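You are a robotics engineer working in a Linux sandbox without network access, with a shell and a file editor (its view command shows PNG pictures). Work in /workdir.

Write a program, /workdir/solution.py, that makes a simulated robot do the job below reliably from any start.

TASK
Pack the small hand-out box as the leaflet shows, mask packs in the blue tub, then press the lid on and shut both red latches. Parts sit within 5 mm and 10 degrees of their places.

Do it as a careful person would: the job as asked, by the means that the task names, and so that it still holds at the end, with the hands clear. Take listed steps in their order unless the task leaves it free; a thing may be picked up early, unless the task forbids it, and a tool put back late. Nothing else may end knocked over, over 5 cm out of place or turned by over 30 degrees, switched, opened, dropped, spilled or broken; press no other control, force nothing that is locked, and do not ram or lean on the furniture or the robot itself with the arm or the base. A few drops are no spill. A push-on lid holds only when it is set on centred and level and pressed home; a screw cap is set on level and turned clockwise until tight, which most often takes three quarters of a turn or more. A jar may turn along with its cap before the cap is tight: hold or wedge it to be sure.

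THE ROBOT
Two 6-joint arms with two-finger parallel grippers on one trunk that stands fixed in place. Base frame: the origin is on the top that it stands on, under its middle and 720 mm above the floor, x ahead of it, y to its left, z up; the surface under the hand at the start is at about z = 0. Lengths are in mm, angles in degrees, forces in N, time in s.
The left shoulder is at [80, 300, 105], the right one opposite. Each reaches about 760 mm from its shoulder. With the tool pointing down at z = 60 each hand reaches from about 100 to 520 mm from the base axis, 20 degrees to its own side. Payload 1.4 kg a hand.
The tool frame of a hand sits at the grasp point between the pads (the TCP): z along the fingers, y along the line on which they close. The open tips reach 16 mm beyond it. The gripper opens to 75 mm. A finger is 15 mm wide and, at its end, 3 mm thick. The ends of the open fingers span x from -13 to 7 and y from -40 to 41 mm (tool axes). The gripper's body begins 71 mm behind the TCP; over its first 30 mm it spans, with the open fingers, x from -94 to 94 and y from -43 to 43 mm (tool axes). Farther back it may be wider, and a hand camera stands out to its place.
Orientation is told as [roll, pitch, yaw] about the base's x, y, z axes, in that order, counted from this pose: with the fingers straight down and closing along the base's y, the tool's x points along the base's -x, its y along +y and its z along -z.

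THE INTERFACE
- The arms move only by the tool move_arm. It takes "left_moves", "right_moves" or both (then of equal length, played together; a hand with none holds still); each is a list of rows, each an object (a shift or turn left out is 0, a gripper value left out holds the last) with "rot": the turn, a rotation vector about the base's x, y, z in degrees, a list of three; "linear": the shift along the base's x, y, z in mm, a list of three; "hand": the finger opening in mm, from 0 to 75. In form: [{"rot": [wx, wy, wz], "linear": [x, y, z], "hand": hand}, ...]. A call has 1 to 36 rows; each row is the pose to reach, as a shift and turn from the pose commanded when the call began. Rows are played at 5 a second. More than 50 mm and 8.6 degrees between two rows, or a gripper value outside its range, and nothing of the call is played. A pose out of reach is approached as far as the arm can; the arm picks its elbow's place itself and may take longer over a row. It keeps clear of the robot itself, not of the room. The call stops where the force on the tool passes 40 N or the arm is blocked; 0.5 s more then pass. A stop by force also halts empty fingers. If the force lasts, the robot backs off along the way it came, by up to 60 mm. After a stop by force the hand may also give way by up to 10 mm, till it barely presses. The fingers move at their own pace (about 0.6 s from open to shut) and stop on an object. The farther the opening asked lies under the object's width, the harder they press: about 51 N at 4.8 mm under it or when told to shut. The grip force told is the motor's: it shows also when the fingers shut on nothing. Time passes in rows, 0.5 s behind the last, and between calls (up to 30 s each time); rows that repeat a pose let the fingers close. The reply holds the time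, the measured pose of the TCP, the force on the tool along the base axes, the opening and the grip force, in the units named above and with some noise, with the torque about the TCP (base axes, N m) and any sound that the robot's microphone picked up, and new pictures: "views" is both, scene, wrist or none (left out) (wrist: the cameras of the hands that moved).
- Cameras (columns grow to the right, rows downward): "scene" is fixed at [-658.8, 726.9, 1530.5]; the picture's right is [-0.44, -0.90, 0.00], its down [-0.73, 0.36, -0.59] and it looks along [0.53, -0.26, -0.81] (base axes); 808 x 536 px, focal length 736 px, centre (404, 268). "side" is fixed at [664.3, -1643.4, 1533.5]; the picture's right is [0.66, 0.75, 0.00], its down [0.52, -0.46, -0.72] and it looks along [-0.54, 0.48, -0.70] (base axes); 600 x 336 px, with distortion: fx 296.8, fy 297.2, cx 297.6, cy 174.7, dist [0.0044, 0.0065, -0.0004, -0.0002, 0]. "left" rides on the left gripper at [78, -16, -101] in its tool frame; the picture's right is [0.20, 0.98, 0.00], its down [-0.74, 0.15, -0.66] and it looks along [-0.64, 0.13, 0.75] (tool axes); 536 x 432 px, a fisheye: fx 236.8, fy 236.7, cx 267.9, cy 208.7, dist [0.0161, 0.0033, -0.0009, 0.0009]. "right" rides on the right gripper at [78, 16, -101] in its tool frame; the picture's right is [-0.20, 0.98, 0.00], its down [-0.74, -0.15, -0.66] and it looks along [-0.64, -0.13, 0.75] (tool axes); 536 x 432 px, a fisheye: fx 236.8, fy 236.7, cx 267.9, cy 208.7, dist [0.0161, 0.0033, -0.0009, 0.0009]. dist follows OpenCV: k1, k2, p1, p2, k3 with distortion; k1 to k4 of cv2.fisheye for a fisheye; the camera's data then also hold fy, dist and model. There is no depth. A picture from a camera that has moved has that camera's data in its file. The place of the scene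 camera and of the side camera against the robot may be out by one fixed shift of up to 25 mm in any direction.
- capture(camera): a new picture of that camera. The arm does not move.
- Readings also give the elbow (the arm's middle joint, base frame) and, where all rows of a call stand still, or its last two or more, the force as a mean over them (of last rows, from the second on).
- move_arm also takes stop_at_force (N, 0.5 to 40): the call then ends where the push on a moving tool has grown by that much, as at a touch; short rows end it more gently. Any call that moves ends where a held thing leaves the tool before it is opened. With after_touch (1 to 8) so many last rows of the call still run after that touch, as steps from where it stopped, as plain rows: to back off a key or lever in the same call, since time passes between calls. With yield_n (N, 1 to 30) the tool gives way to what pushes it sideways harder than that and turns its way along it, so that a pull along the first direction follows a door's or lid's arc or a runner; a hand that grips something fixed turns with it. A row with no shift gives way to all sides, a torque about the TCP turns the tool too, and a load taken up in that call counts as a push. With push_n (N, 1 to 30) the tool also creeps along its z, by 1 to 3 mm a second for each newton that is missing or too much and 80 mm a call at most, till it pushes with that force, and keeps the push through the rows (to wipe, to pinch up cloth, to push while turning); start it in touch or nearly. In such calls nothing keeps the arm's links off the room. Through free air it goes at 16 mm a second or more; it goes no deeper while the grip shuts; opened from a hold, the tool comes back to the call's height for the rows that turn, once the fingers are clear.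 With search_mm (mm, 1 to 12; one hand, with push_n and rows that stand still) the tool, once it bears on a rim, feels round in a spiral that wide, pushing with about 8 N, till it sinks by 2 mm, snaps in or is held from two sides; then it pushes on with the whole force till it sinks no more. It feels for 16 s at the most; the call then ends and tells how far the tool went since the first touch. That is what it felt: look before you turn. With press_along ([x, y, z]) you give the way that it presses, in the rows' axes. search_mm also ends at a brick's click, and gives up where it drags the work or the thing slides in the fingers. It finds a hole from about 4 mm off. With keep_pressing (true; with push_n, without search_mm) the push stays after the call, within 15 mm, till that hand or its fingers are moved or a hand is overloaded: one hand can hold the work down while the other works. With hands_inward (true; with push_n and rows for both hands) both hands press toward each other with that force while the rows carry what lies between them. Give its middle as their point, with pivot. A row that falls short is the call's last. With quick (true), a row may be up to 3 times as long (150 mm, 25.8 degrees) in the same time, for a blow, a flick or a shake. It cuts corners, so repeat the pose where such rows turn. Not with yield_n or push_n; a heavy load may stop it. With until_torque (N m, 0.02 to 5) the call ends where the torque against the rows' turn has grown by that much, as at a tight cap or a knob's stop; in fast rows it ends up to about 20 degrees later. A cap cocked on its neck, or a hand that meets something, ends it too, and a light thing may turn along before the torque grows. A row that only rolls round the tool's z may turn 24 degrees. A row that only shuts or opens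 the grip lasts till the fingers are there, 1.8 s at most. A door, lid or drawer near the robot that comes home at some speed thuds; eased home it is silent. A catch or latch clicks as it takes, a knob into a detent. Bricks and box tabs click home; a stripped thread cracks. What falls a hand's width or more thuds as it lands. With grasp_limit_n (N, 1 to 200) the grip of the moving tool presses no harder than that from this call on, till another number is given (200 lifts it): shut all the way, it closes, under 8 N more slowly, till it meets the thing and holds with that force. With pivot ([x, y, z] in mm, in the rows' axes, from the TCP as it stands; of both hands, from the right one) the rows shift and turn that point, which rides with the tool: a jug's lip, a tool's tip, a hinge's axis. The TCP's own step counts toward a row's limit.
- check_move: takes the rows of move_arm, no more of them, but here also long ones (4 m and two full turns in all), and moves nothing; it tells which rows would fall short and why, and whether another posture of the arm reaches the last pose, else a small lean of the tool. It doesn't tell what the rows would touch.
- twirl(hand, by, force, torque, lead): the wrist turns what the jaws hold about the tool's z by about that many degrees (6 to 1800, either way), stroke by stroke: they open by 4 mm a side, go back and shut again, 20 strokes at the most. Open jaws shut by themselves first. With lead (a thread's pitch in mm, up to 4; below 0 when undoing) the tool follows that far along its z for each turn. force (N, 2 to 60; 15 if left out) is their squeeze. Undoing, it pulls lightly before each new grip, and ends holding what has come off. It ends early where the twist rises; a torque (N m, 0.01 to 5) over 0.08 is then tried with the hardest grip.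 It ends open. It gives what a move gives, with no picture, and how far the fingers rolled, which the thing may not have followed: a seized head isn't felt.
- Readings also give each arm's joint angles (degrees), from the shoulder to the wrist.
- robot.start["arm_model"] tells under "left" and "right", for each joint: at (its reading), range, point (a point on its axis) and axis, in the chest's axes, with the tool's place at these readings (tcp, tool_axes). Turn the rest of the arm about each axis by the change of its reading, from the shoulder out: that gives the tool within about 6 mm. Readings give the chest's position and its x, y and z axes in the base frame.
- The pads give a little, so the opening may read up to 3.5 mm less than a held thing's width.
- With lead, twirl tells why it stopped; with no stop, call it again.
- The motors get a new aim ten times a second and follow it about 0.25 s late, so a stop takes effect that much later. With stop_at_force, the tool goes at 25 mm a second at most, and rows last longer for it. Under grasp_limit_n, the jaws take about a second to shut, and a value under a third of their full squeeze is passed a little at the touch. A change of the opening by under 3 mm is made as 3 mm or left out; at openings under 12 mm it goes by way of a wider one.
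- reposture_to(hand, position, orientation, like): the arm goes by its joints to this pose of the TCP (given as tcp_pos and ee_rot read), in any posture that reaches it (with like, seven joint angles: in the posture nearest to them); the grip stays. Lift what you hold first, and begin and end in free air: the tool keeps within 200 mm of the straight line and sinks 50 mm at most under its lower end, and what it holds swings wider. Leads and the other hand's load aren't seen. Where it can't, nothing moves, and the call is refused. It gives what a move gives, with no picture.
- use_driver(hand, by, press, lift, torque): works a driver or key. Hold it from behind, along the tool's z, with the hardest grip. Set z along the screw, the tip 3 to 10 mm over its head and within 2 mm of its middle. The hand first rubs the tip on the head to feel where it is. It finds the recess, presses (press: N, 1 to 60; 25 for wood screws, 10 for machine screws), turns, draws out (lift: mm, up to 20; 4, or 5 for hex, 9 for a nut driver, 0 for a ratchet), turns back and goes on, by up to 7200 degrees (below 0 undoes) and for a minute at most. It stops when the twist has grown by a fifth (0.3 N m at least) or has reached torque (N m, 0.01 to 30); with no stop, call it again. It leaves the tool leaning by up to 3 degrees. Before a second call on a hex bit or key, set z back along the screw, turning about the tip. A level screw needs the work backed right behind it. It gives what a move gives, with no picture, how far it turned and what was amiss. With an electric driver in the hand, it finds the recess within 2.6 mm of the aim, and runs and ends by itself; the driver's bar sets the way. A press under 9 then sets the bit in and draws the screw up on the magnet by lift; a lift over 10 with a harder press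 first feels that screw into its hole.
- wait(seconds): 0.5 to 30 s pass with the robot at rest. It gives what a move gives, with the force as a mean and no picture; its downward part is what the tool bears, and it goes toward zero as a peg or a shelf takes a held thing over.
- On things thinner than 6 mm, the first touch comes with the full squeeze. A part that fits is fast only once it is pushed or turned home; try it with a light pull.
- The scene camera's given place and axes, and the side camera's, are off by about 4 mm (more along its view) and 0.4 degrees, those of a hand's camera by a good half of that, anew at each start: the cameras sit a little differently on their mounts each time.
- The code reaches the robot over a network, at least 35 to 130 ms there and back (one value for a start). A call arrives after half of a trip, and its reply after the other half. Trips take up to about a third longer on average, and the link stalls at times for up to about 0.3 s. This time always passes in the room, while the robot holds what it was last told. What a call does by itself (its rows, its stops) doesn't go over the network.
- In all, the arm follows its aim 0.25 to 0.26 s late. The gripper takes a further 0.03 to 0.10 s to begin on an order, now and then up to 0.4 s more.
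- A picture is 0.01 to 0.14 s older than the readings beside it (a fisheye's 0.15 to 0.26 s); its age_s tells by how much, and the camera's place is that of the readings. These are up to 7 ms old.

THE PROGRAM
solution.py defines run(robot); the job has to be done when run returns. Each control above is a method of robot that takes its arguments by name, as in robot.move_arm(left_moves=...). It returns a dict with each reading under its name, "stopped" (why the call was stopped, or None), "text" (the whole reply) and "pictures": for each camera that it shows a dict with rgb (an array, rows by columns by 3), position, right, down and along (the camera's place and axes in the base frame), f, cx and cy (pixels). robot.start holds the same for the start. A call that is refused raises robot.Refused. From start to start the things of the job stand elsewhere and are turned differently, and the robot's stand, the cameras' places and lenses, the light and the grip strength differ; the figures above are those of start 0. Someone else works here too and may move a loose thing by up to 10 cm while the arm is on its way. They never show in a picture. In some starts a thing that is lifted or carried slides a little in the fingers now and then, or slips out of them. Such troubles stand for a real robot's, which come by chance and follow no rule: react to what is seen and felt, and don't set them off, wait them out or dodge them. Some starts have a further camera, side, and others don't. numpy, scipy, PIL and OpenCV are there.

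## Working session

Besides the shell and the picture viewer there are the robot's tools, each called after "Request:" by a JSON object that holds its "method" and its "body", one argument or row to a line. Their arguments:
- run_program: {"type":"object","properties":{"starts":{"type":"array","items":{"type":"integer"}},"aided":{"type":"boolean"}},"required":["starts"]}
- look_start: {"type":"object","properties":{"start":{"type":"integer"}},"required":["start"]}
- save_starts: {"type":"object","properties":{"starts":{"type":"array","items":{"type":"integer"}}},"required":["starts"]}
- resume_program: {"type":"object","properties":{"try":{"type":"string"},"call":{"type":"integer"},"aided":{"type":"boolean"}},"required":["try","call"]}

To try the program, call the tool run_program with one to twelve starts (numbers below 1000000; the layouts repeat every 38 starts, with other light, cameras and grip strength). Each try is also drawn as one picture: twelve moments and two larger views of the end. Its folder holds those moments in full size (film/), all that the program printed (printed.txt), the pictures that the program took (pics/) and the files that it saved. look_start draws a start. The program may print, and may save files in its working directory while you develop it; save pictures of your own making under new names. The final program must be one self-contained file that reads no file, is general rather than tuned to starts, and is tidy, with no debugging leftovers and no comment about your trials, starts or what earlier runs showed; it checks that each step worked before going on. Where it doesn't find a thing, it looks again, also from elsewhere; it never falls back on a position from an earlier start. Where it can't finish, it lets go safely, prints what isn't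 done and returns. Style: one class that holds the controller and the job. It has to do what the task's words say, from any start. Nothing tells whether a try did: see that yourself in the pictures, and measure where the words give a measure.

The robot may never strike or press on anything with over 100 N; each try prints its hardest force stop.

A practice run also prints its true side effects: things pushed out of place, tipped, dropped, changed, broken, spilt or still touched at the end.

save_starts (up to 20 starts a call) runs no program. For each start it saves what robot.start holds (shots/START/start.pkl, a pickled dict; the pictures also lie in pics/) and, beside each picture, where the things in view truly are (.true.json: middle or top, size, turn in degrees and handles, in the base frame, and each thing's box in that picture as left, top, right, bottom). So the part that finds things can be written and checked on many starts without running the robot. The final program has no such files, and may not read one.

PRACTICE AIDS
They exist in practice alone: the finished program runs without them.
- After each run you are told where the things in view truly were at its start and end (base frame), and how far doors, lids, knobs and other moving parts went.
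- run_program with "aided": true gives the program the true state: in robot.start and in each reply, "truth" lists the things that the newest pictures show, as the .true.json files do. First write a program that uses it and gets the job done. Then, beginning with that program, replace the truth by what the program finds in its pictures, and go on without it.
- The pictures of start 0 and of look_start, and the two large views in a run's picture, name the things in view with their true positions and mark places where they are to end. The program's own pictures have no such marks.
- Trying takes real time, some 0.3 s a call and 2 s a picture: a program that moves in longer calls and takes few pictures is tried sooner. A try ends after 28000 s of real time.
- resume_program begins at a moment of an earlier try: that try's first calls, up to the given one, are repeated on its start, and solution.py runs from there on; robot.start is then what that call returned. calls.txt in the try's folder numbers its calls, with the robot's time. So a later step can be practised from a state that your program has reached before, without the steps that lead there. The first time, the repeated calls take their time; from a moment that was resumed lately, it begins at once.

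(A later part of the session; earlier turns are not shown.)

View /workdir/runs/023_start22/film.png

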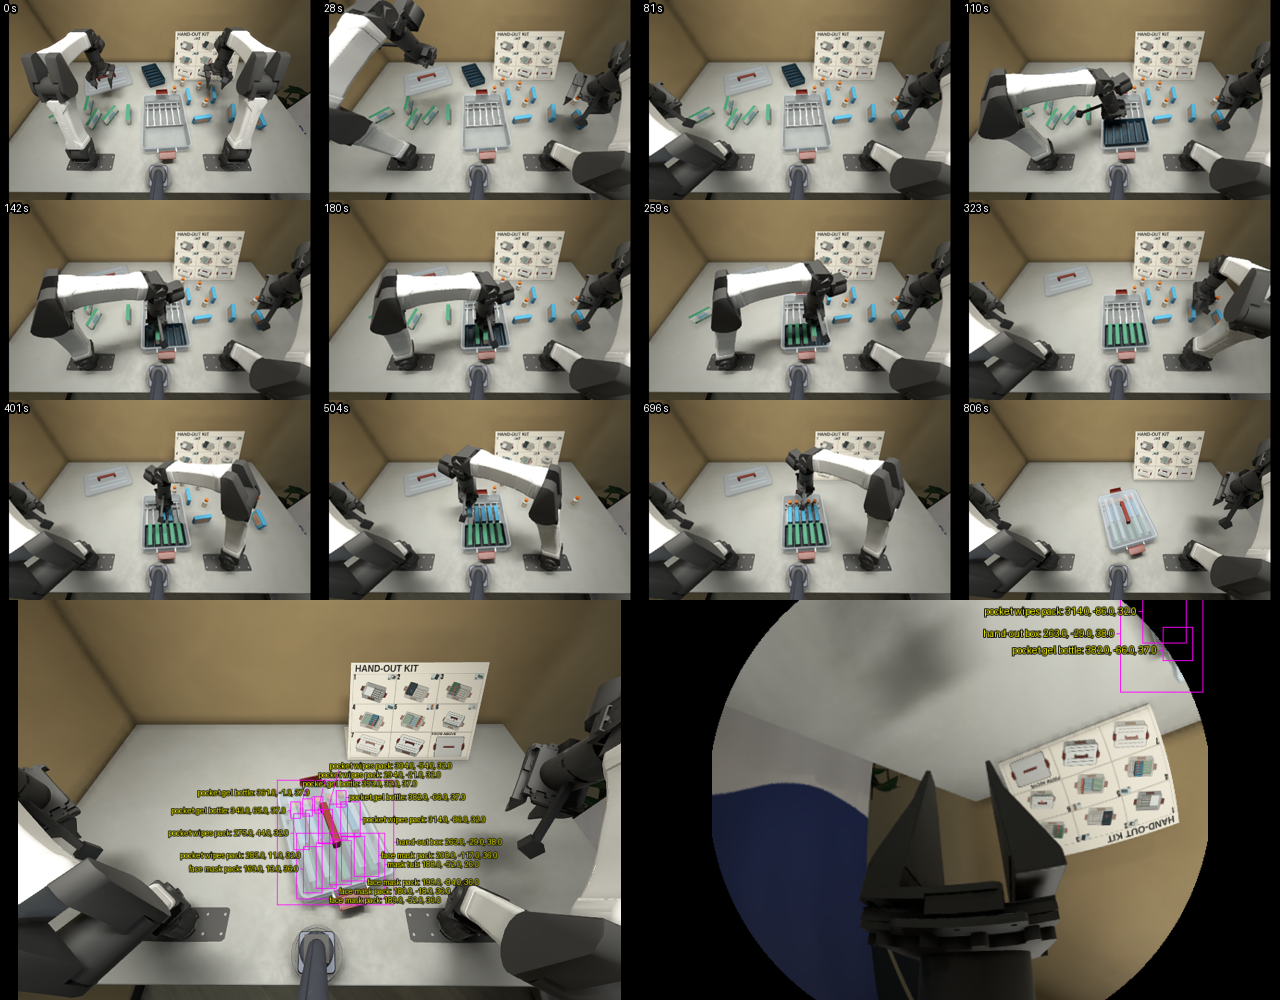

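```bash
cd /workdir/dev; ls; wc -l core.py shapes.py see.py find.py plan.py job.py devrun.py build.py; cat build.py; cat devrun.py; cat conf.json
```

```text
G.pkl
a.py
all3.sh
ba0.py
ba1.py
build.py
cam.py
conf.json
core.py
devrun.py
ed.py
err1.py
ex1.py
ex2.py
ex3.py
ex4.py
ex5.py
ex6.py
ex7.py
ex8.py
find.py
fing.py
geo.py
gfit.py
job.py
kin.py
lg.py
lids.pkl
lk.py
nt.sh
o1.txt
o2.txt
pk.py
plan.py
replay.py
run1.py
run2.py
run3.py
s3.pkl
see.py
shapes.py
t1.py
t10.py
t11.py
t12.py
t13.py
t14.py
t15.py
t16.py
t17.py
t18.py
t19.py
t2.py
t20.py
t21.py
t22.py
t23.py
t24.py
t25.py
t26.py
t27.py
t3.py
t4.py
t5.py
t6.py
t7.py
t8.py
t9.py
tv.py
vis.py
vw.py
   152 core.py
   100 shapes.py
   428 see.py
   219 find.py
   386 plan.py
   650 job.py
   101 devrun.py
    11 build.py
  2047 total
import re, sys, os
seen = set()
def load(name):
    if name in seen: return ''
    seen.add(name)
    out = []
    for line in open(f'/workdir/dev/{name}.py'):
        m = re.match(r'from (\w+) import \*', line)
        out.append(load(m.group(1)) if m and os.path.exists(f'/workdir/dev/{m.group(1)}.py') else line)
    return ''.join(out)
open('/workdir/solution.py', 'w').write(load(sys.argv[1]))
from job import *
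import pickle, json, os, traceback, time
np.set_printoptions(precision=1, suppress=True, linewidth=200)


def overlay(sc, shot, k=1.5):
    im = cv2.resize(shot.rgb, None, fx=k, fy=k, interpolation=cv2.INTER_CUBIC)
    e = sc.measure(shot, sc.things, 3)
    for z, c in zip(e['uv'], e['good']):
        cv2.circle(im, tuple(np.round(((z + .5) * k - .5) * 16).astype(int)), 11, (255, 0, 255) if c > 0.3 else (255, 255, 0), -1, cv2.LINE_AA, 4)
    return im


class Logged:
    def __init__(self, robot, steps):
        self.robot, self.start, self.Refused, self.calls, self.steps = robot, robot.start, robot.Refused, 0, steps
        self.job, self.began, self.minutes = None, time.time(), json.load(open('/workdir/dev/conf.json')).get('minutes', 26)
        os.makedirs('ck', exist_ok=True)
        os.makedirs('snap', exist_ok=True)
        os.makedirs('look', exist_ok=True)

    def __getattr__(self, name):
        def call(**kw):
            if time.time() - self.began > 60 * self.minutes:
                raise RuntimeError('out of time')
            r = getattr(self.robot, name)(**kw)
            self.calls += 1
            slim = dict(r, pictures={c: {k: v for k, v in p.items() if k != 'rgb'} for c, p in r['pictures'].items()})
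            with open('log.pkl', 'ab') as f:
                pickle.dump((self.calls, name, kw, slim), f)
            if r['pictures'] and self.job:
                pickle.dump(dump(dict(self.job.__dict__, robot=None, reply=None)), open('snap/%03d.pkl' % self.calls, 'wb'))
            sound = [l for l in r['text'].split('\n') if not l.startswith(('left', 'right', 'chest', 'head', 't:', 'stopped'))]
            if sound:
                self.write(self.calls, 'TEXT', sound)
            return r
        return call

    def write(self, *what):
        with open('notes.txt', 'a') as f:
            print(*what, file=f)

    def checkpoint(self, job):
        pickle.dump(dump(dict(job.__dict__, robot=None)), open('ck/%03d.pkl' % self.calls, 'wb'))

    def looked(self, job, shot):
        truth, sc = job.reply.get('truth') or [], job.scene
        box = [t for t in truth if 'box' in t['name']]
        held = job.held(shot.hand)
        if box and held and held.kind != 'lid' and job.all('box'):
            B = job.all('box')[0].T
            Bt = flat(*box[0]['centre'][:2], heading(B) + wrap(box[0]['yaw'] - heading(B), 180))
            T = inv(B) @ sc.place(held, shot)
            mid = apply(T, (0, 0, {'tub': 22, 'bottle': 33}.get(held.kind, 28)))
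            t = min(truth, key=lambda t: norm(apply(inv(Bt), t['centre']) - mid))
            self.write('      ERR', held.kind, (mid - apply(inv(Bt), t['centre'])).round(1), round(wrap(heading(B @ T) - t['yaw'], 180), 1), 'tilt', round(np.degrees(np.arccos(min(1, T[2, 2])))), t['tilt'], 'box', gap(B, Bt)[[0, 1, 5]].round(1), 'eye', unit(apply(inv(B), shot.T[:3, 3]) - mid).round(1))
        cv2.imwrite('look/%03d.jpg' % self.calls, overlay(job.scene, shot)[:, :, ::-1])


def dump(state):
    import io
    f = io.BytesIO()
    p = pickle.Pickler(f)
    p.persistent_id = lambda o: o.__name__ if isinstance(o, type) and globals().get(o.__name__) is o and o.__module__ == Packer.__module__ or isinstance(o, type) and o in (Thing, Planner, Grip, Carry, Shot) else None
    p.dump(state)
    return f.getvalue()


def load(path):
    import io
    u = pickle.Unpickler(io.BytesIO(pickle.load(open(path, 'rb'))))
    u.persistent_load = lambda name: globals()[name]
    state = u.load()
    for t in state['scene'].things:
        t.knocked = getattr(t, 'knocked', False)
        t.marks, t.solids, t.clear_solids, t.bounds = MARKS[t.kind], SOLIDS[t.kind], CLEAR_SOLIDS.get(t.kind, []), BOUNDS[t.kind]
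    return state


def begin(robot, cls=None):
    conf = json.load(open('/workdir/dev/conf.json'))
    robot = Logged(robot, conf.get('steps', 60))
    global ORDER
    ORDER = conf.get('order', ORDER)
    SQUEEZE.update(conf.get('squeeze', {}))
    job = (cls or Packer).__new__(cls or Packer)
    if robot.start['t'] > 0.5:
        path = '/workdir/runs/%s/ck/%03d.pkl' % tuple(conf['resume'])
        job.__dict__.update(load(path if os.path.exists(path) else path.replace('/ck/', '/snap/')), robot=robot, reply=robot.start)
        robot.calls = conf['resume'][1]
    else:
        job.__init__(robot)
    robot.job = job
    return job


def run(robot):
    try:
        begin(robot).run()
    except Exception:
        print(traceback.format_exc())
{"steps": 32, "minutes": 26}
```

```bash
cd /workdir/dev; sed -n 1,520p job.py
```

```text
from plan import *

# ---------------------------------------------------------------- the job

ORDER = ('tub', 'mask', 'wipes', 'bottle', 'lid')
# Where each kind belongs: what takes it, and its places there.
PLACES = {'tub': ('box', [flat(-79, 0, 0, 4)]), 'mask': ('tub', [flat(0, y, 0, 3) for y in SLOTS]),
          'wipes': ('box', [flat(33.3, y, 0, 4) for y in SLOTS]), 'bottle': ('box', [flat(103.2, y, 0, 4) for y in SLOTS]),
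          'lid': ('box', [flat(0, 0, 0, SEAT)])}
SQUEEZE = {'tub': 25, 'mask': 20, 'wipes': 32, 'bottle': 25, 'lid': 50}
# Where a thing that has caught on an edge is aimed in the next tries.
DODGES = [(0, 0, 0), (0, 0, 0), (2, 2, 0), (-2, -2, 0)]
# The joints' stiffness in N m per radian.
STIFFNESS = np.array([200, 300, 300, 10, 12, 7])
# Poses to look over the table from, as polar() takes them.
VIEWS = [(-15, 330, 300, -28, 100), (-55, 330, 300, -28, 100), (-50, 260, 165, 0, 0), (-45, 330, 300, -28, -100),
         (-10, 330, 300, -28, -100), (0, 230, 260, -25, 0)]
VIEWS = {'left': [(65, 300, 290, -27, 100), (25, 300, 290, -27, 100)] + VIEWS + [(35, 160, 160, -3, 40)],
         'right': [(5, 300, 290, -27, 100)] + VIEWS + [(10, 160, 160, -3, 40)]}
PARK = {'left': (50, 160, 230, -27, 0), 'right': (28, 160, 230, -27, 0)}


class Stuck(Exception):
    """The job can't go on."""


class Slipped(Exception):
    """A thing has left the fingers."""


def paced(poses, speed):
    """The way along the poses, in steps that start and end gently."""
    steps = np.array([gap(b, a) for a, b in zip(poses, poses[1:])])
    lengths = np.maximum(norm(steps[:, :3] * (1, 1, 1.7)) / 46, norm(steps[:, 3:]) / 8) / speed + 1e-6
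    run, n = np.r_[0, np.cumsum(lengths)], 1
    while True:
        rates = np.minimum(np.minimum(np.arange(1, n + 1) / 3, np.arange(n, 0, -1) / 4), 1)
        if rates.sum() >= run[-1]:
            break
        n += 1
    ends = np.cumsum(rates) * run[-1] / rates.sum()
    return poses[:1] + [nudge(poses[k], steps[k] * (s - run[k]) / lengths[k]) for s, k in zip(ends, np.searchsorted(run[1:-1], ends))]


def stepped(poses):
    """The poses after the first, with more between them where a step is too long for one row."""
    rows = []
    for a, b in zip(poses, poses[1:]):
        d = gap(b, a)
        n = int(max(norm(d[:3]) / 48, norm(d[3:]) / 8.2)) + 1
        rows += [nudge(a, d * k / n) for k in range(1, n + 1)]
    return rows


class Packer:
    """Drives the arms and does the job."""

    def __init__(self, robot):
        self.robot, self.reply = robot, robot.start
        self.scene = Planner(robot.start)
        self.slack = {hand: np.zeros(6) for hand in SIDE}
        self.parked, self.heard, self.last_seen = set(), set(), {}
        self.home, self.unlatched = None, list(turns('lid'))

    def note(self, *what):  #D
        self.robot.write('%d %.0f' % (self.robot.calls, self.reply['t']), *[np.round(w, 1) if isinstance(w, (np.ndarray, float)) else w for w in what])  #D

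    # ------------------------------------------------------------ moving

    def read(self, hand):
        return read_pose(self.reply, hand)

    def tool(self, hand):
        """Where a tool really is."""
        return nudge(self.scene.true_pose(hand, ik(hand, self.read(hand))), self.slack[hand])

    def reading(self, hand, T):
        """What a tool's pose reads when it really is at T."""
        return fk(hand, np.clip(self.scene.joints_for(hand, nudge(T, -self.slack[hand])), LOW, HIGH))

    def width(self, hand):
        return self.reply[hand + '_width']

    def held(self, hand):
        return next((thing for thing in self.scene.things if thing.holder == hand and thing.grip), None)

    def bulk(self, hand):
        """Points on a hand and on its load."""
        thing, points = self.held(hand), hand_points(self.width(hand))
        return np.vstack([points, thing_points(thing, thing.T) + (0, 0, 0, 20 * thing.knocked)]) if thing else points

    def force(self, hand):
        return np.array(self.reply.get(hand + '_mean force', self.reply[hand + '_ft_force']))

    def touch(self, hand):
        """The growth of force that tells a touch: the straighter the elbow, the more of the joints' friction shows as force."""
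        return float(6.4 / max(np.sin(np.radians(ik(hand, self.read(hand))[2] - 14)), 0.4))

    def play(self, hand, poses, width=None, look=False, **stops):
        """Sends an arm along poses, given as it reads them; the first stands for where it is. Tells whether it got through."""
        base, poses = poses[0], stepped(poses + poses[-1:] * (3 if look else 0))
        self.parked.discard(hand)
        while poses:
            rows = np.array([gap(T, base) for T in poses[:36]])
            rows = rows[np.cumsum(norm(rows[:, 3:]) > 170) == 0]
            moves = [dict(linear=row[:3].tolist(), rot=row[3:].tolist()) for row in rows]
            if width is not None:
                moves[0]['hand'] = float(np.clip(width, 0, 75))
            base, poses = poses[len(rows) - 1], poses[len(rows):]
            self.reply = self.robot.move_arm(**{hand + '_moves': moves}, views='wrist' if look and not poses else 'none', **stops)
            self.heard.update(re.findall(r'\w+', ' '.join(re.findall('heard:.*', self.reply['text']))))
            short = self.reply['stopped'] or 'out of reach' in self.reply['text']
            if short:  #D
                self.note('stop', str(self.reply['stopped'] or [r for k, r in self.reply.items() if 'reach' in k])[:85], gap(self.read(hand), base), self.reply[hand + '_ft_force'])  #D
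            self.mind_load(hand)
            if short:
                return False
        return True

    def mind_load(self, hand):
        """Checks that the fingers still have their load. If not, it is to be looked for."""
        thing = self.held(hand)
        if thing and 'left the tool' in (self.reply['stopped'] or ''):
            self.reply = self.robot.wait(seconds=1)
        if thing and self.width(hand) < 0.45 * thing.grip.thickness:
            self.note('SLIPPED', thing.kind, self.tool(hand)[:3, 3], self.heard)  #D
            self.forget(thing, self.tool(hand))
            raise Slipped

    def go(self, hand, way, speed=1.0, width=None, look=False, wind=False):
        """Takes a tool through true poses. With wind, the wrist ends turning the way that it will turn when the hand goes down,
        so that its friction doesn't hold it back then."""
        poses, ending = [self.read(hand)] + [self.reading(hand, T) for T in way], []
        if wind:
            q = ik(hand, poses.pop())
            first, *ending = [fk(hand, q + np.eye(6)[3] * share * min(4, HIGH[3] - q[3])) for share in (1, 0.6, 0.2, 0)]
            poses.append(first)
        return self.play(hand, paced(poses, speed) + ending, width, look)

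    def travel(self, hand, goal, width=None, look=False, wind=False):
        """Goes over the things on the table to a pose."""
        for _ in range(3):
            way = self.scene.route(hand, self.tool(hand), self.scene.eased(hand, goal), self.bulk(hand))
            if self.go(hand, way[1:], 1.0, width, look, wind) or norm(gap(self.tool(hand), way[-1])) < 25:
                return
            self.lift(hand, 30)
        raise Stuck(f'the {hand} arm is hindered')

    def lift(self, hand, rise, look=False):
        """Goes straight up, at least until the hand is clear of all on the table."""
        self.go(hand, self.scene.climb(hand, self.tool(hand), self.bulk(hand), rise)[1:], look=look)

    def sink(self, hand, goal):
        """Goes down to a pose near by, for a picture from there."""
        self.go(hand, [self.scene.eased(hand, goal)], 0.4, look=True)

    def glide(self, hand, goal, pace=6.0, look=False, gently=None):
        """Goes straight to a pose near by. With gently, it stops at that much more than a touch."""
        start = self.read(hand)
        d = gap(self.reading(hand, goal), start)
        n = int(max(norm(d[:3]) / pace, norm(d[3:]) / 4)) + 4
        rates = np.minimum(np.minimum(np.arange(1, n + 1), np.arange(n, 0, -1)), 4)
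        shares = np.r_[0, np.cumsum(rates) / rates.sum(), 1]
        stops = {} if gently is None else dict(stop_at_force=self.touch(hand) + gently)
        return self.play(hand, [nudge(start, d * share) for share in shares], look=look, **stops)

    def line_up(self, hand, goal, height, within):
        """Creeps down from a height until the tool is right over goal(0). Joints that keep moving one way trail least."""
        for rise in height - np.arange(0, 7, 2):
            free = self.glide(hand, goal(rise), 2, gently=8)
            off = gap(self.tool(hand), goal(rise))
            self.note('   line', off)  #D
            if not free or norm(off[:2]) < within and norm(off[3:]) < within:
                break

    def wiggle(self, hand, radius):
        """Rubs round in two circles, twisting a little and bearing down lightly."""
        start = self.read(hand)
        swell = [(a, radius * min(a / 120, 1, (720 - a) / 120)) for a in range(0, 721, 40)]
        self.play(hand, [start] + [nudge(start, np.r_[r * rz(a)[:2, 0], -4, 0, 0, r * rz(1.5 * a)[1, 0] / 4]) for a, r in swell])

    def press(self, hand, slant, rest, sound):
        """Presses down ever harder, and sideways by the share slant, until a sound is heard. rest is the force read in free air.
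        The command leads by as much as the joints give, so that the fingertips stay where they are."""
        start = lead = self.read(hand)
        q = ik(hand, start)
        points, axes, tool = chain(hand, q)
        levers = np.cross(axes, apply(tool, (0, 0, TIP)) - points) / 1000
        felt = deeper = 0
        for force in (7, 11, 15, 19, 23, 27, 30, 32):
            if sound in self.heard or norm(self.force(hand)) > 33 or start[2, 3] - self.read(hand)[2, 3] > 18:
                break
            push = slant * np.clip(felt + 2, 0, force) - UP * force
            d = gap(raised(fk(hand, q + np.degrees(levers @ push / STIFFNESS)), -deeper), lead)
            if not self.play(hand, [nudge(lead, d * share) for share in (0, 0.3, 0.7, 1, 1, 1)]):
                return
            lead, felt = nudge(lead, d), (self.force(hand) - rest)[2]
            self.note('   press', force, deeper, self.force(hand) - rest, gap(self.read(hand), start))  #D
            deeper += np.clip((force - felt) / 4, -2, 2)
        self.play(hand, paced([lead, start], 0.3))

    def fingers(self, hand, width, **limit):
        self.play(hand, [self.read(hand)] * 3, width, **limit)

    def park(self, hand):
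        if hand not in self.parked:
            self.travel(hand, polar(hand, *PARK[hand]))
            self.parked.add(hand)

    # ------------------------------------------------------------ looking

    def shot(self, hand):
        if hand not in self.reply['pictures']:
            self.play(hand, [self.read(hand)], look=True)
        return self.scene.shot(hand, self.reply)

    def look(self, hand, *unsure):
        """Brings the estimate up to date from a hand's picture. Things that are gone from their places are forgotten."""
        shot = self.shot(hand)
        lost = self.scene.follow(shot, unsure)
        self.slack[hand] = shot.slack
        self.note('look', shot.slack, ' '.join('%s%.2f/%d' % (t.kind[:2] + '*' * bool(t.holder), *s) for t, s in shot.shares.items() if s[1] > 14 and (s[0] < 0.6 or t.holder or s[1] > 100)), 'LOST' * len(lost))  #D
        self.robot.looked(self, shot)  #D
        for thing in lost:
            if not thing.packed and thing.kind != 'box':
                self.forget(thing, thing.T)
        return lost

    def forget(self, thing, T):
        self.last_seen[thing.kind] = T[:3, 3]
        self.scene.remove(thing)

    def scan(self, hand, views):
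        """Pictures from some of the poses that look over the table."""
        self.park(other(hand))
        shots = []
        for view in views:
            self.travel(hand, polar(hand, *view), 0, look=True)
            shots.append(self.shot(hand))
        return shots

    def survey(self):
        """Finds all the things, and how the arms and cameras differ from their readings."""
        scene = self.scene
        shots = self.scan('left', VIEWS['left']) + self.scan('right', VIEWS['right'])
        if not scene.find_box(shots):
            raise Stuck('the box was not found')
        for kind in COUNTS:
            scene.find(shots, kind)
        tips = [scene.add('fingers', np.eye(4), np.full(6, 0.3)) for _ in SIDE]
        for thing, hand in zip(tips, SIDE):
            thing.holder = hand
        scene.fit(shots, scene.things, (6, 4, 3, 3))
        for thing in tips:
            scene.remove(thing)
        self.home = self.all('box')[0].T
        self.note('survey', *[(t.kind, t.T[:2, 3].round().tolist(), round(heading(t.T))) for t in scene.things])  #D

    def search(self, kind):
        """Looks for the things of a kind that are missing, first near where one was last seen."""
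        def distance(choice):
            T = polar(choice[0], *choice[1])
            ray = T[:3, :3] @ (-0.35, 0, 1)
            return norm((T[:3, 3] - ray * T[2, 3] / ray[2] - self.last_seen.get(kind, 0))[:2]) + 100 * (choice[0] in self.parked)

        known, shots = len(self.all(kind)), []
        for hand, view in sorted([(hand, view) for hand in SIDE for view in VIEWS[hand]], key=distance):
            shots += self.scan(hand, [view])
            self.look(hand)
            self.scene.find(shots[-4:], kind)
            if len(self.all(kind)) > known and len(shots) > 1:
                return
        raise Stuck(f'a {kind} was not found')

    # ------------------------------------------------------------ carrying

    def all(self, kind):
        return [thing for thing in self.scene.things if thing.kind == kind]

    def loose(self, kind):
        return [thing for thing in self.all(kind) if not thing.packed]

    def container(self, kind):
        return self.all(PLACES[kind][0])[0]

    def vacant(self, kind):
        """The places of a kind that are to be filled next: a row grows from its first thing on."""
        places = [self.container(kind).T @ T for T in PLACES[kind][1]]
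        away = [min([norm(t.T[:2, 3] - T[:2, 3]) for t in self.all(kind) if t.packed], default=34) for T in places]
        free = [(a, T) for a, T in zip(away, places) if a > 17]
        return [T for a, T in free if a < min(a for a, _ in free) + 17]

    def nearest_place(self, kind, T):
        places = self.container(kind).T @ np.array([place @ S for place in PLACES[kind][1] for S in turns(kind)])
        return min(places, key=lambda place: norm(gap(T, place)))

    def misfit(self, thing, T):
        """How far a thing at T is from its nearest place: the shift of its middle, and the turn in degrees."""
        middle, place = pose(thing.bounds.mean(0)), self.nearest_place(thing.kind, T)
        off = gap(T @ middle, place @ middle)
        return off[:3], norm(off[3:5] if thing.kind == 'bottle' else off[3:])

    def reach(self, carry):
        """Brings the open hand down round a thing. Tells whether it got there."""
        hand, thing, grip, scene = carry.hand, carry.thing, carry.grip, self.scene
        thing.T = thing.T @ carry.turn
        self.park(other(hand))

        def goal(back):
            return pose(thing.T[:3, :3] @ grip.leaning(carry.lean) @ UP * back) @ thing.T @ grip.leaned(carry.lean)

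        opening = scene.opening(thing, carry.lean)
        clear = apply(thing.T, thing.bounds[1])[2] - apply(thing.T, grip.at)[2] + grip.depth + 8
        self.travel(hand, scene.aloft(hand, goal(clear), hand_points(opening)), opening, look=True, wind=True)
        scene.doubt(thing, (4, 4, 0.1, 0.1, 0.1, 3))
        if thing in self.look(hand):
            return False
        self.sink(hand, goal(clear + 6))
        scene.doubt(thing, (1, 1, 0.1, 0.1, 0.1, 0.5))
        if thing in self.look(hand):
            return False
        self.note('   over', gap(self.tool(hand), goal(clear + 6)))  #D
        self.line_up(hand, goal, clear, 2.2)
        for _ in range(3):
            self.glide(hand, goal(0), 5, gently=2)
            off = gap(self.tool(hand), goal(0))
            self.note('   at', off)  #D
            if norm(off[:2]) < 3 and -4.5 < off[2] < 2.5:
                return True
        self.glide(hand, goal(clear), 10)
        return False

    def take(self, carry):
        """Picks a thing up. Tells whether the hand has it."""
        hand, thing, grip = carry.hand, carry.thing, carry.grip
        if not self.reach(carry):
            return False
        self.fingers(hand, 0, grasp_limit_n=SQUEEZE[thing.kind])
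        self.note('grip', self.width(hand), self.reply[hand + '_gripper_force'])  #D
        if abs(self.width(hand) - grip.thickness + 1) > 5:
            self.fingers(hand, self.scene.opening(thing, carry.lean))
            self.lift(hand, 35)
            self.scene.doubt(thing, STANDING / 2)
            return False
        self.scene.grasp(thing, hand, self.tool(hand), grip)
        return True

    def check_load(self, hand, thing):
        """Looks at a carried thing and what lies below it. Returns the things that are gone from their places."""
        was = thing.T  #D
        slid = self.scene.slid(self.shot(hand), thing)
        if not slid:
            self.scene.loosen([thing], (1, 0.2, 1, 0.3, 1.5, 0.3), apply(thing.T, thing.grip.at))
        lost = self.look(hand)
        self.note('   in hand', gap(thing.T, was), self.width(hand), 'SLID' * slid)  #D
        return lost

    def shaken(self):
        """Allows that the box has been nudged, with all that is in it."""
        box = self.all('box')[0]
        self.scene.loosen([box] + [t for t in self.scene.things if t.packed], (1, 1, 0, 0, 0, 0.3), box.T[:3, 3])

    @staticmethod
    def aim(thing, frame, place):
        """Tells for each height the tool's pose that holds a thing over a place on the frame (or on the table), as last seen."""
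        return lambda rise: raised(frame.T @ place if frame else place, rise) @ inv(thing.T)

    def height(self, hand, thing, goal):
        return gap(self.tool(hand) @ thing.T, goal(0) @ thing.T)[2]

    def hover(self, hand, thing, goal, entry):
        """Carries a thing to above its goal, and looks."""
        self.travel(hand, self.scene.aloft(hand, goal(entry + 9), self.bulk(hand)), look=True, wind=True)
        self.shaken()
        return self.check_load(hand, thing)

    def come_over(self, hand, thing, goal, entry):
        """Brings a thing from there to just over the mouth of its place."""
        self.sink(hand, goal(entry + 9))
        self.check_load(hand, thing)
        self.note('   over', gap(self.tool(hand) @ thing.T, goal(0) @ thing.T))  #D
        self.line_up(hand, goal, entry + 3, 1.2)

    def lower(self, hand, thing, goal, to, within, pushes=(0, 1)):
        """Lowers a thing to a height over its goal, or until it stands. Tells whether it came within so much of that."""
        for push in pushes:
            self.glide(hand, goal(to), 4, gently=push)
            self.note('   down', to, gap(self.tool(hand) @ thing.T, goal(0) @ thing.T))  #D
            if self.height(hand, thing, goal) < to + within:
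                return True
        return False

    def enter(self, hand, thing, frame, place, slants):
        """Brings a thing a little way into the mouth of its place. Tells whether it went in. A slant is an end and an angle:
        a pack goes in with that end first, leans it on the slot's wall, and is levelled there."""
        entry = ENTRY[thing.kind]

        def goal(end, angle, shift):
            return self.aim(thing, frame, slanted(place, end, angle, shift))

        end, angle = next((slant for slant in slants if self.scene.can_visit(
            hand, thing, [goal(*slant, -4.5)(rise) for rise in (entry - 16, entry + 9)])), (0, 0))
        self.note('   slant', end, angle)  #D
        self.hover(hand, thing, goal(end, angle, -4.5), entry)
        self.come_over(hand, thing, goal(end, angle, -4.5), entry)
        if not self.lower(hand, thing, goal(end, angle, -4.5), entry - 16, 5):
            return False
        for angle in (angle, 0) if end else ():
            self.glide(hand, goal(end, angle, 3.5)(entry - 15), 3, gently=3)
            self.note('   leant', gap(self.tool(hand) @ thing.T, goal(end, angle, 0)(entry - 15) @ thing.T))  #D
        return True

    def insert(self, hand, thing, frame, place):
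        """Lowers a carried thing into its place on the frame. Tells whether it stands as deep as it should."""
        goal, inward = self.aim(thing, frame, place), -np.sign(place[0, 0])
        slants = [(inward, 12), (-inward, 12), (inward, 8), (-inward, 8)]
        for dodge in DODGES:
            hooked = thing.kind == 'wipes' or thing.kind == 'mask' and thing.knocked
            if self.enter(hand, thing, frame, pose(dodge) @ place, slants * hooked):
                self.lower(hand, thing, goal, -4, 8)
                if self.height(hand, thing, goal) < 8.5:
                    return True
            thing.knocked = True
            self.hover(hand, thing, goal, ENTRY[thing.kind])
            swung = norm(gap(inv(thing.T), thing.grip.G)[3:])
            if swung > 15 and thing.kind != 'bottle' or not self.scene.can_visit(hand, thing, [goal(0), goal(ENTRY[thing.kind])]):
                break
        return False

    def seat(self, hand, lid, box, place):
        """Sets the lid on the box and presses it home. The lid hides the box, so the box is first looked at from either side."""
        goal = self.aim(lid, box, place)
        for _ in range(2):
            sides = [self.aim(lid, box, pose((0, y, 0)) @ place) for y in (-110, 110)]
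            for side in sorted(sides, key=lambda side: norm(gap(side(0), self.tool(hand))[:2])):
                self.hover(hand, lid, side, 25)
            self.travel(hand, self.scene.aloft(hand, goal(30), self.bulk(hand)), wind=True)
            self.come_over(hand, lid, goal, ENTRY['lid'])
            rest = self.force(hand)
            self.heard.clear()
            self.glide(hand, goal(-4), 4, gently=0)
            for radius in (0, 6, 11):
                if radius:
                    self.wiggle(hand, radius)
                self.note('   lid at', radius, gap(self.tool(hand) @ lid.T, goal(0) @ lid.T))  #D
                if self.height(hand, lid, goal) < 6:
                    self.press(hand, np.zeros(3), rest, 'snap')
                if 'snap' in self.heard:
                    return True
        return False

    def stand(self, hand, thing, frame, place):
        """Stands a carried thing on a free spot."""
        goal = self.aim(thing, frame, place)
        if thing.knocked:
            self.travel(hand, self.scene.aloft(hand, goal(40), self.bulk(hand)), wind=True)
            self.sink(hand, goal(35))
        else:
            self.hover(hand, thing, goal, 10)
            self.come_over(hand, thing, goal, 10)
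        self.lower(hand, thing, goal, -4, 8, (0, 1, 5))
        T = self.tool(hand) @ thing.T
        self.let_go(hand, thing, [flat(*T[:2, 3], heading(T), place[2, 3])])

    def let_go(self, hand, thing, guesses):
        """Opens the hand a little, lifts it off to one side and sees in which of the guessed poses the thing has come to rest."""
        scene = self.scene
        scene.release(thing, self.tool(hand), (2, 2, 1.5, 2, 1.5, 2))
        self.fingers(hand, thing.grip.thickness + 2 * (10 if thing.kind == 'lid' else RELEASE))
        way = scene.climb(hand, self.tool(hand), self.bulk(hand), 35)
        asides = np.array([scene.eased(hand, pose(y * way[-1][:3, 1] * (1, 1, 0) + 10 * UP) @ way[-1]) for y in (-80, 80)])
        self.go(hand, way[1:] + [asides[np.argmin(scene.visit_costs(hand, asides, Room([]), 30, 0))]], look=True)
        self.shaken()
        self.judge(hand, thing, guesses)

    def judge(self, hand, thing, guesses):
        """Finds from the newest picture how a thing rests, and whether that is in its place."""
        container = self.container(thing.kind)
        before = container.T
        self.look(hand, thing)
        shot = self.shot(hand)
        shot.slack = self.slack[hand]
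        if not self.scene.settle(shot, thing, [container.T @ inv(before) @ T for T in guesses]):
            self.note('NOT SEEN', shot.tried)  #D
            self.forget(thing, thing.T)
            return
        shift, turn = self.misfit(thing, thing.T)
        thing.packed = 'snap' in self.heard if thing.kind == 'lid' else norm(shift) < 6 and turn < 8
        if thing.packed and thing.kind != 'lid':
            self.scene.tie(thing, container, self.nearest_place(thing.kind, thing.T))
        self.note('rests', shift, turn, thing.packed, shot.tried)  #D
        self.robot.looked(self, shot)  #D

    def restings(self, thing, T):
        """The ways a thing near T may rest at its place: right, or a pack with one end up on the slot's wall."""
        place = self.nearest_place(thing.kind, T)
        angle = np.degrees(np.arcsin((ENTRY[thing.kind] - 6) / 100))
        return [place] + [slanted(place, end, angle, -5) for end in (1, -1) if thing.kind in ('mask', 'wipes')]

    def deliver(self, hand, thing, place):
        """Packs a carried thing. If it won't go in, it is stood on the table for a new grip."""
        if (self.seat if thing.kind == 'lid' else self.insert)(hand, thing, self.container(thing.kind), place):
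            T = self.tool(hand) @ thing.T
            self.let_go(hand, thing, self.restings(thing, T))
        else:
            self.note('ASIDE')  #D
            if thing.kind != 'bottle':
                thing.T = inv(thing.grip.G)
            self.stand(hand, thing, None, self.scene.aside(hand, thing, self.tool(hand)))

    def drag(self, carry, squeeze):
        """Slides a thing over the table."""
        hand, thing = carry.hand, carry.thing
        if not self.reach(carry):
            return
        self.fingers(hand, 0, grasp_limit_n=squeeze)
        hold = inv(thing.T) @ self.tool(hand)
        d = gap(carry.place @ carry.turn, thing.T)
        self.go(hand, [raised(nudge(thing.T, d * f), 1) @ hold for f in np.linspace(0.1, 1, 10)], 0.35)
        self.glide(hand, carry.place @ carry.turn @ hold)
```

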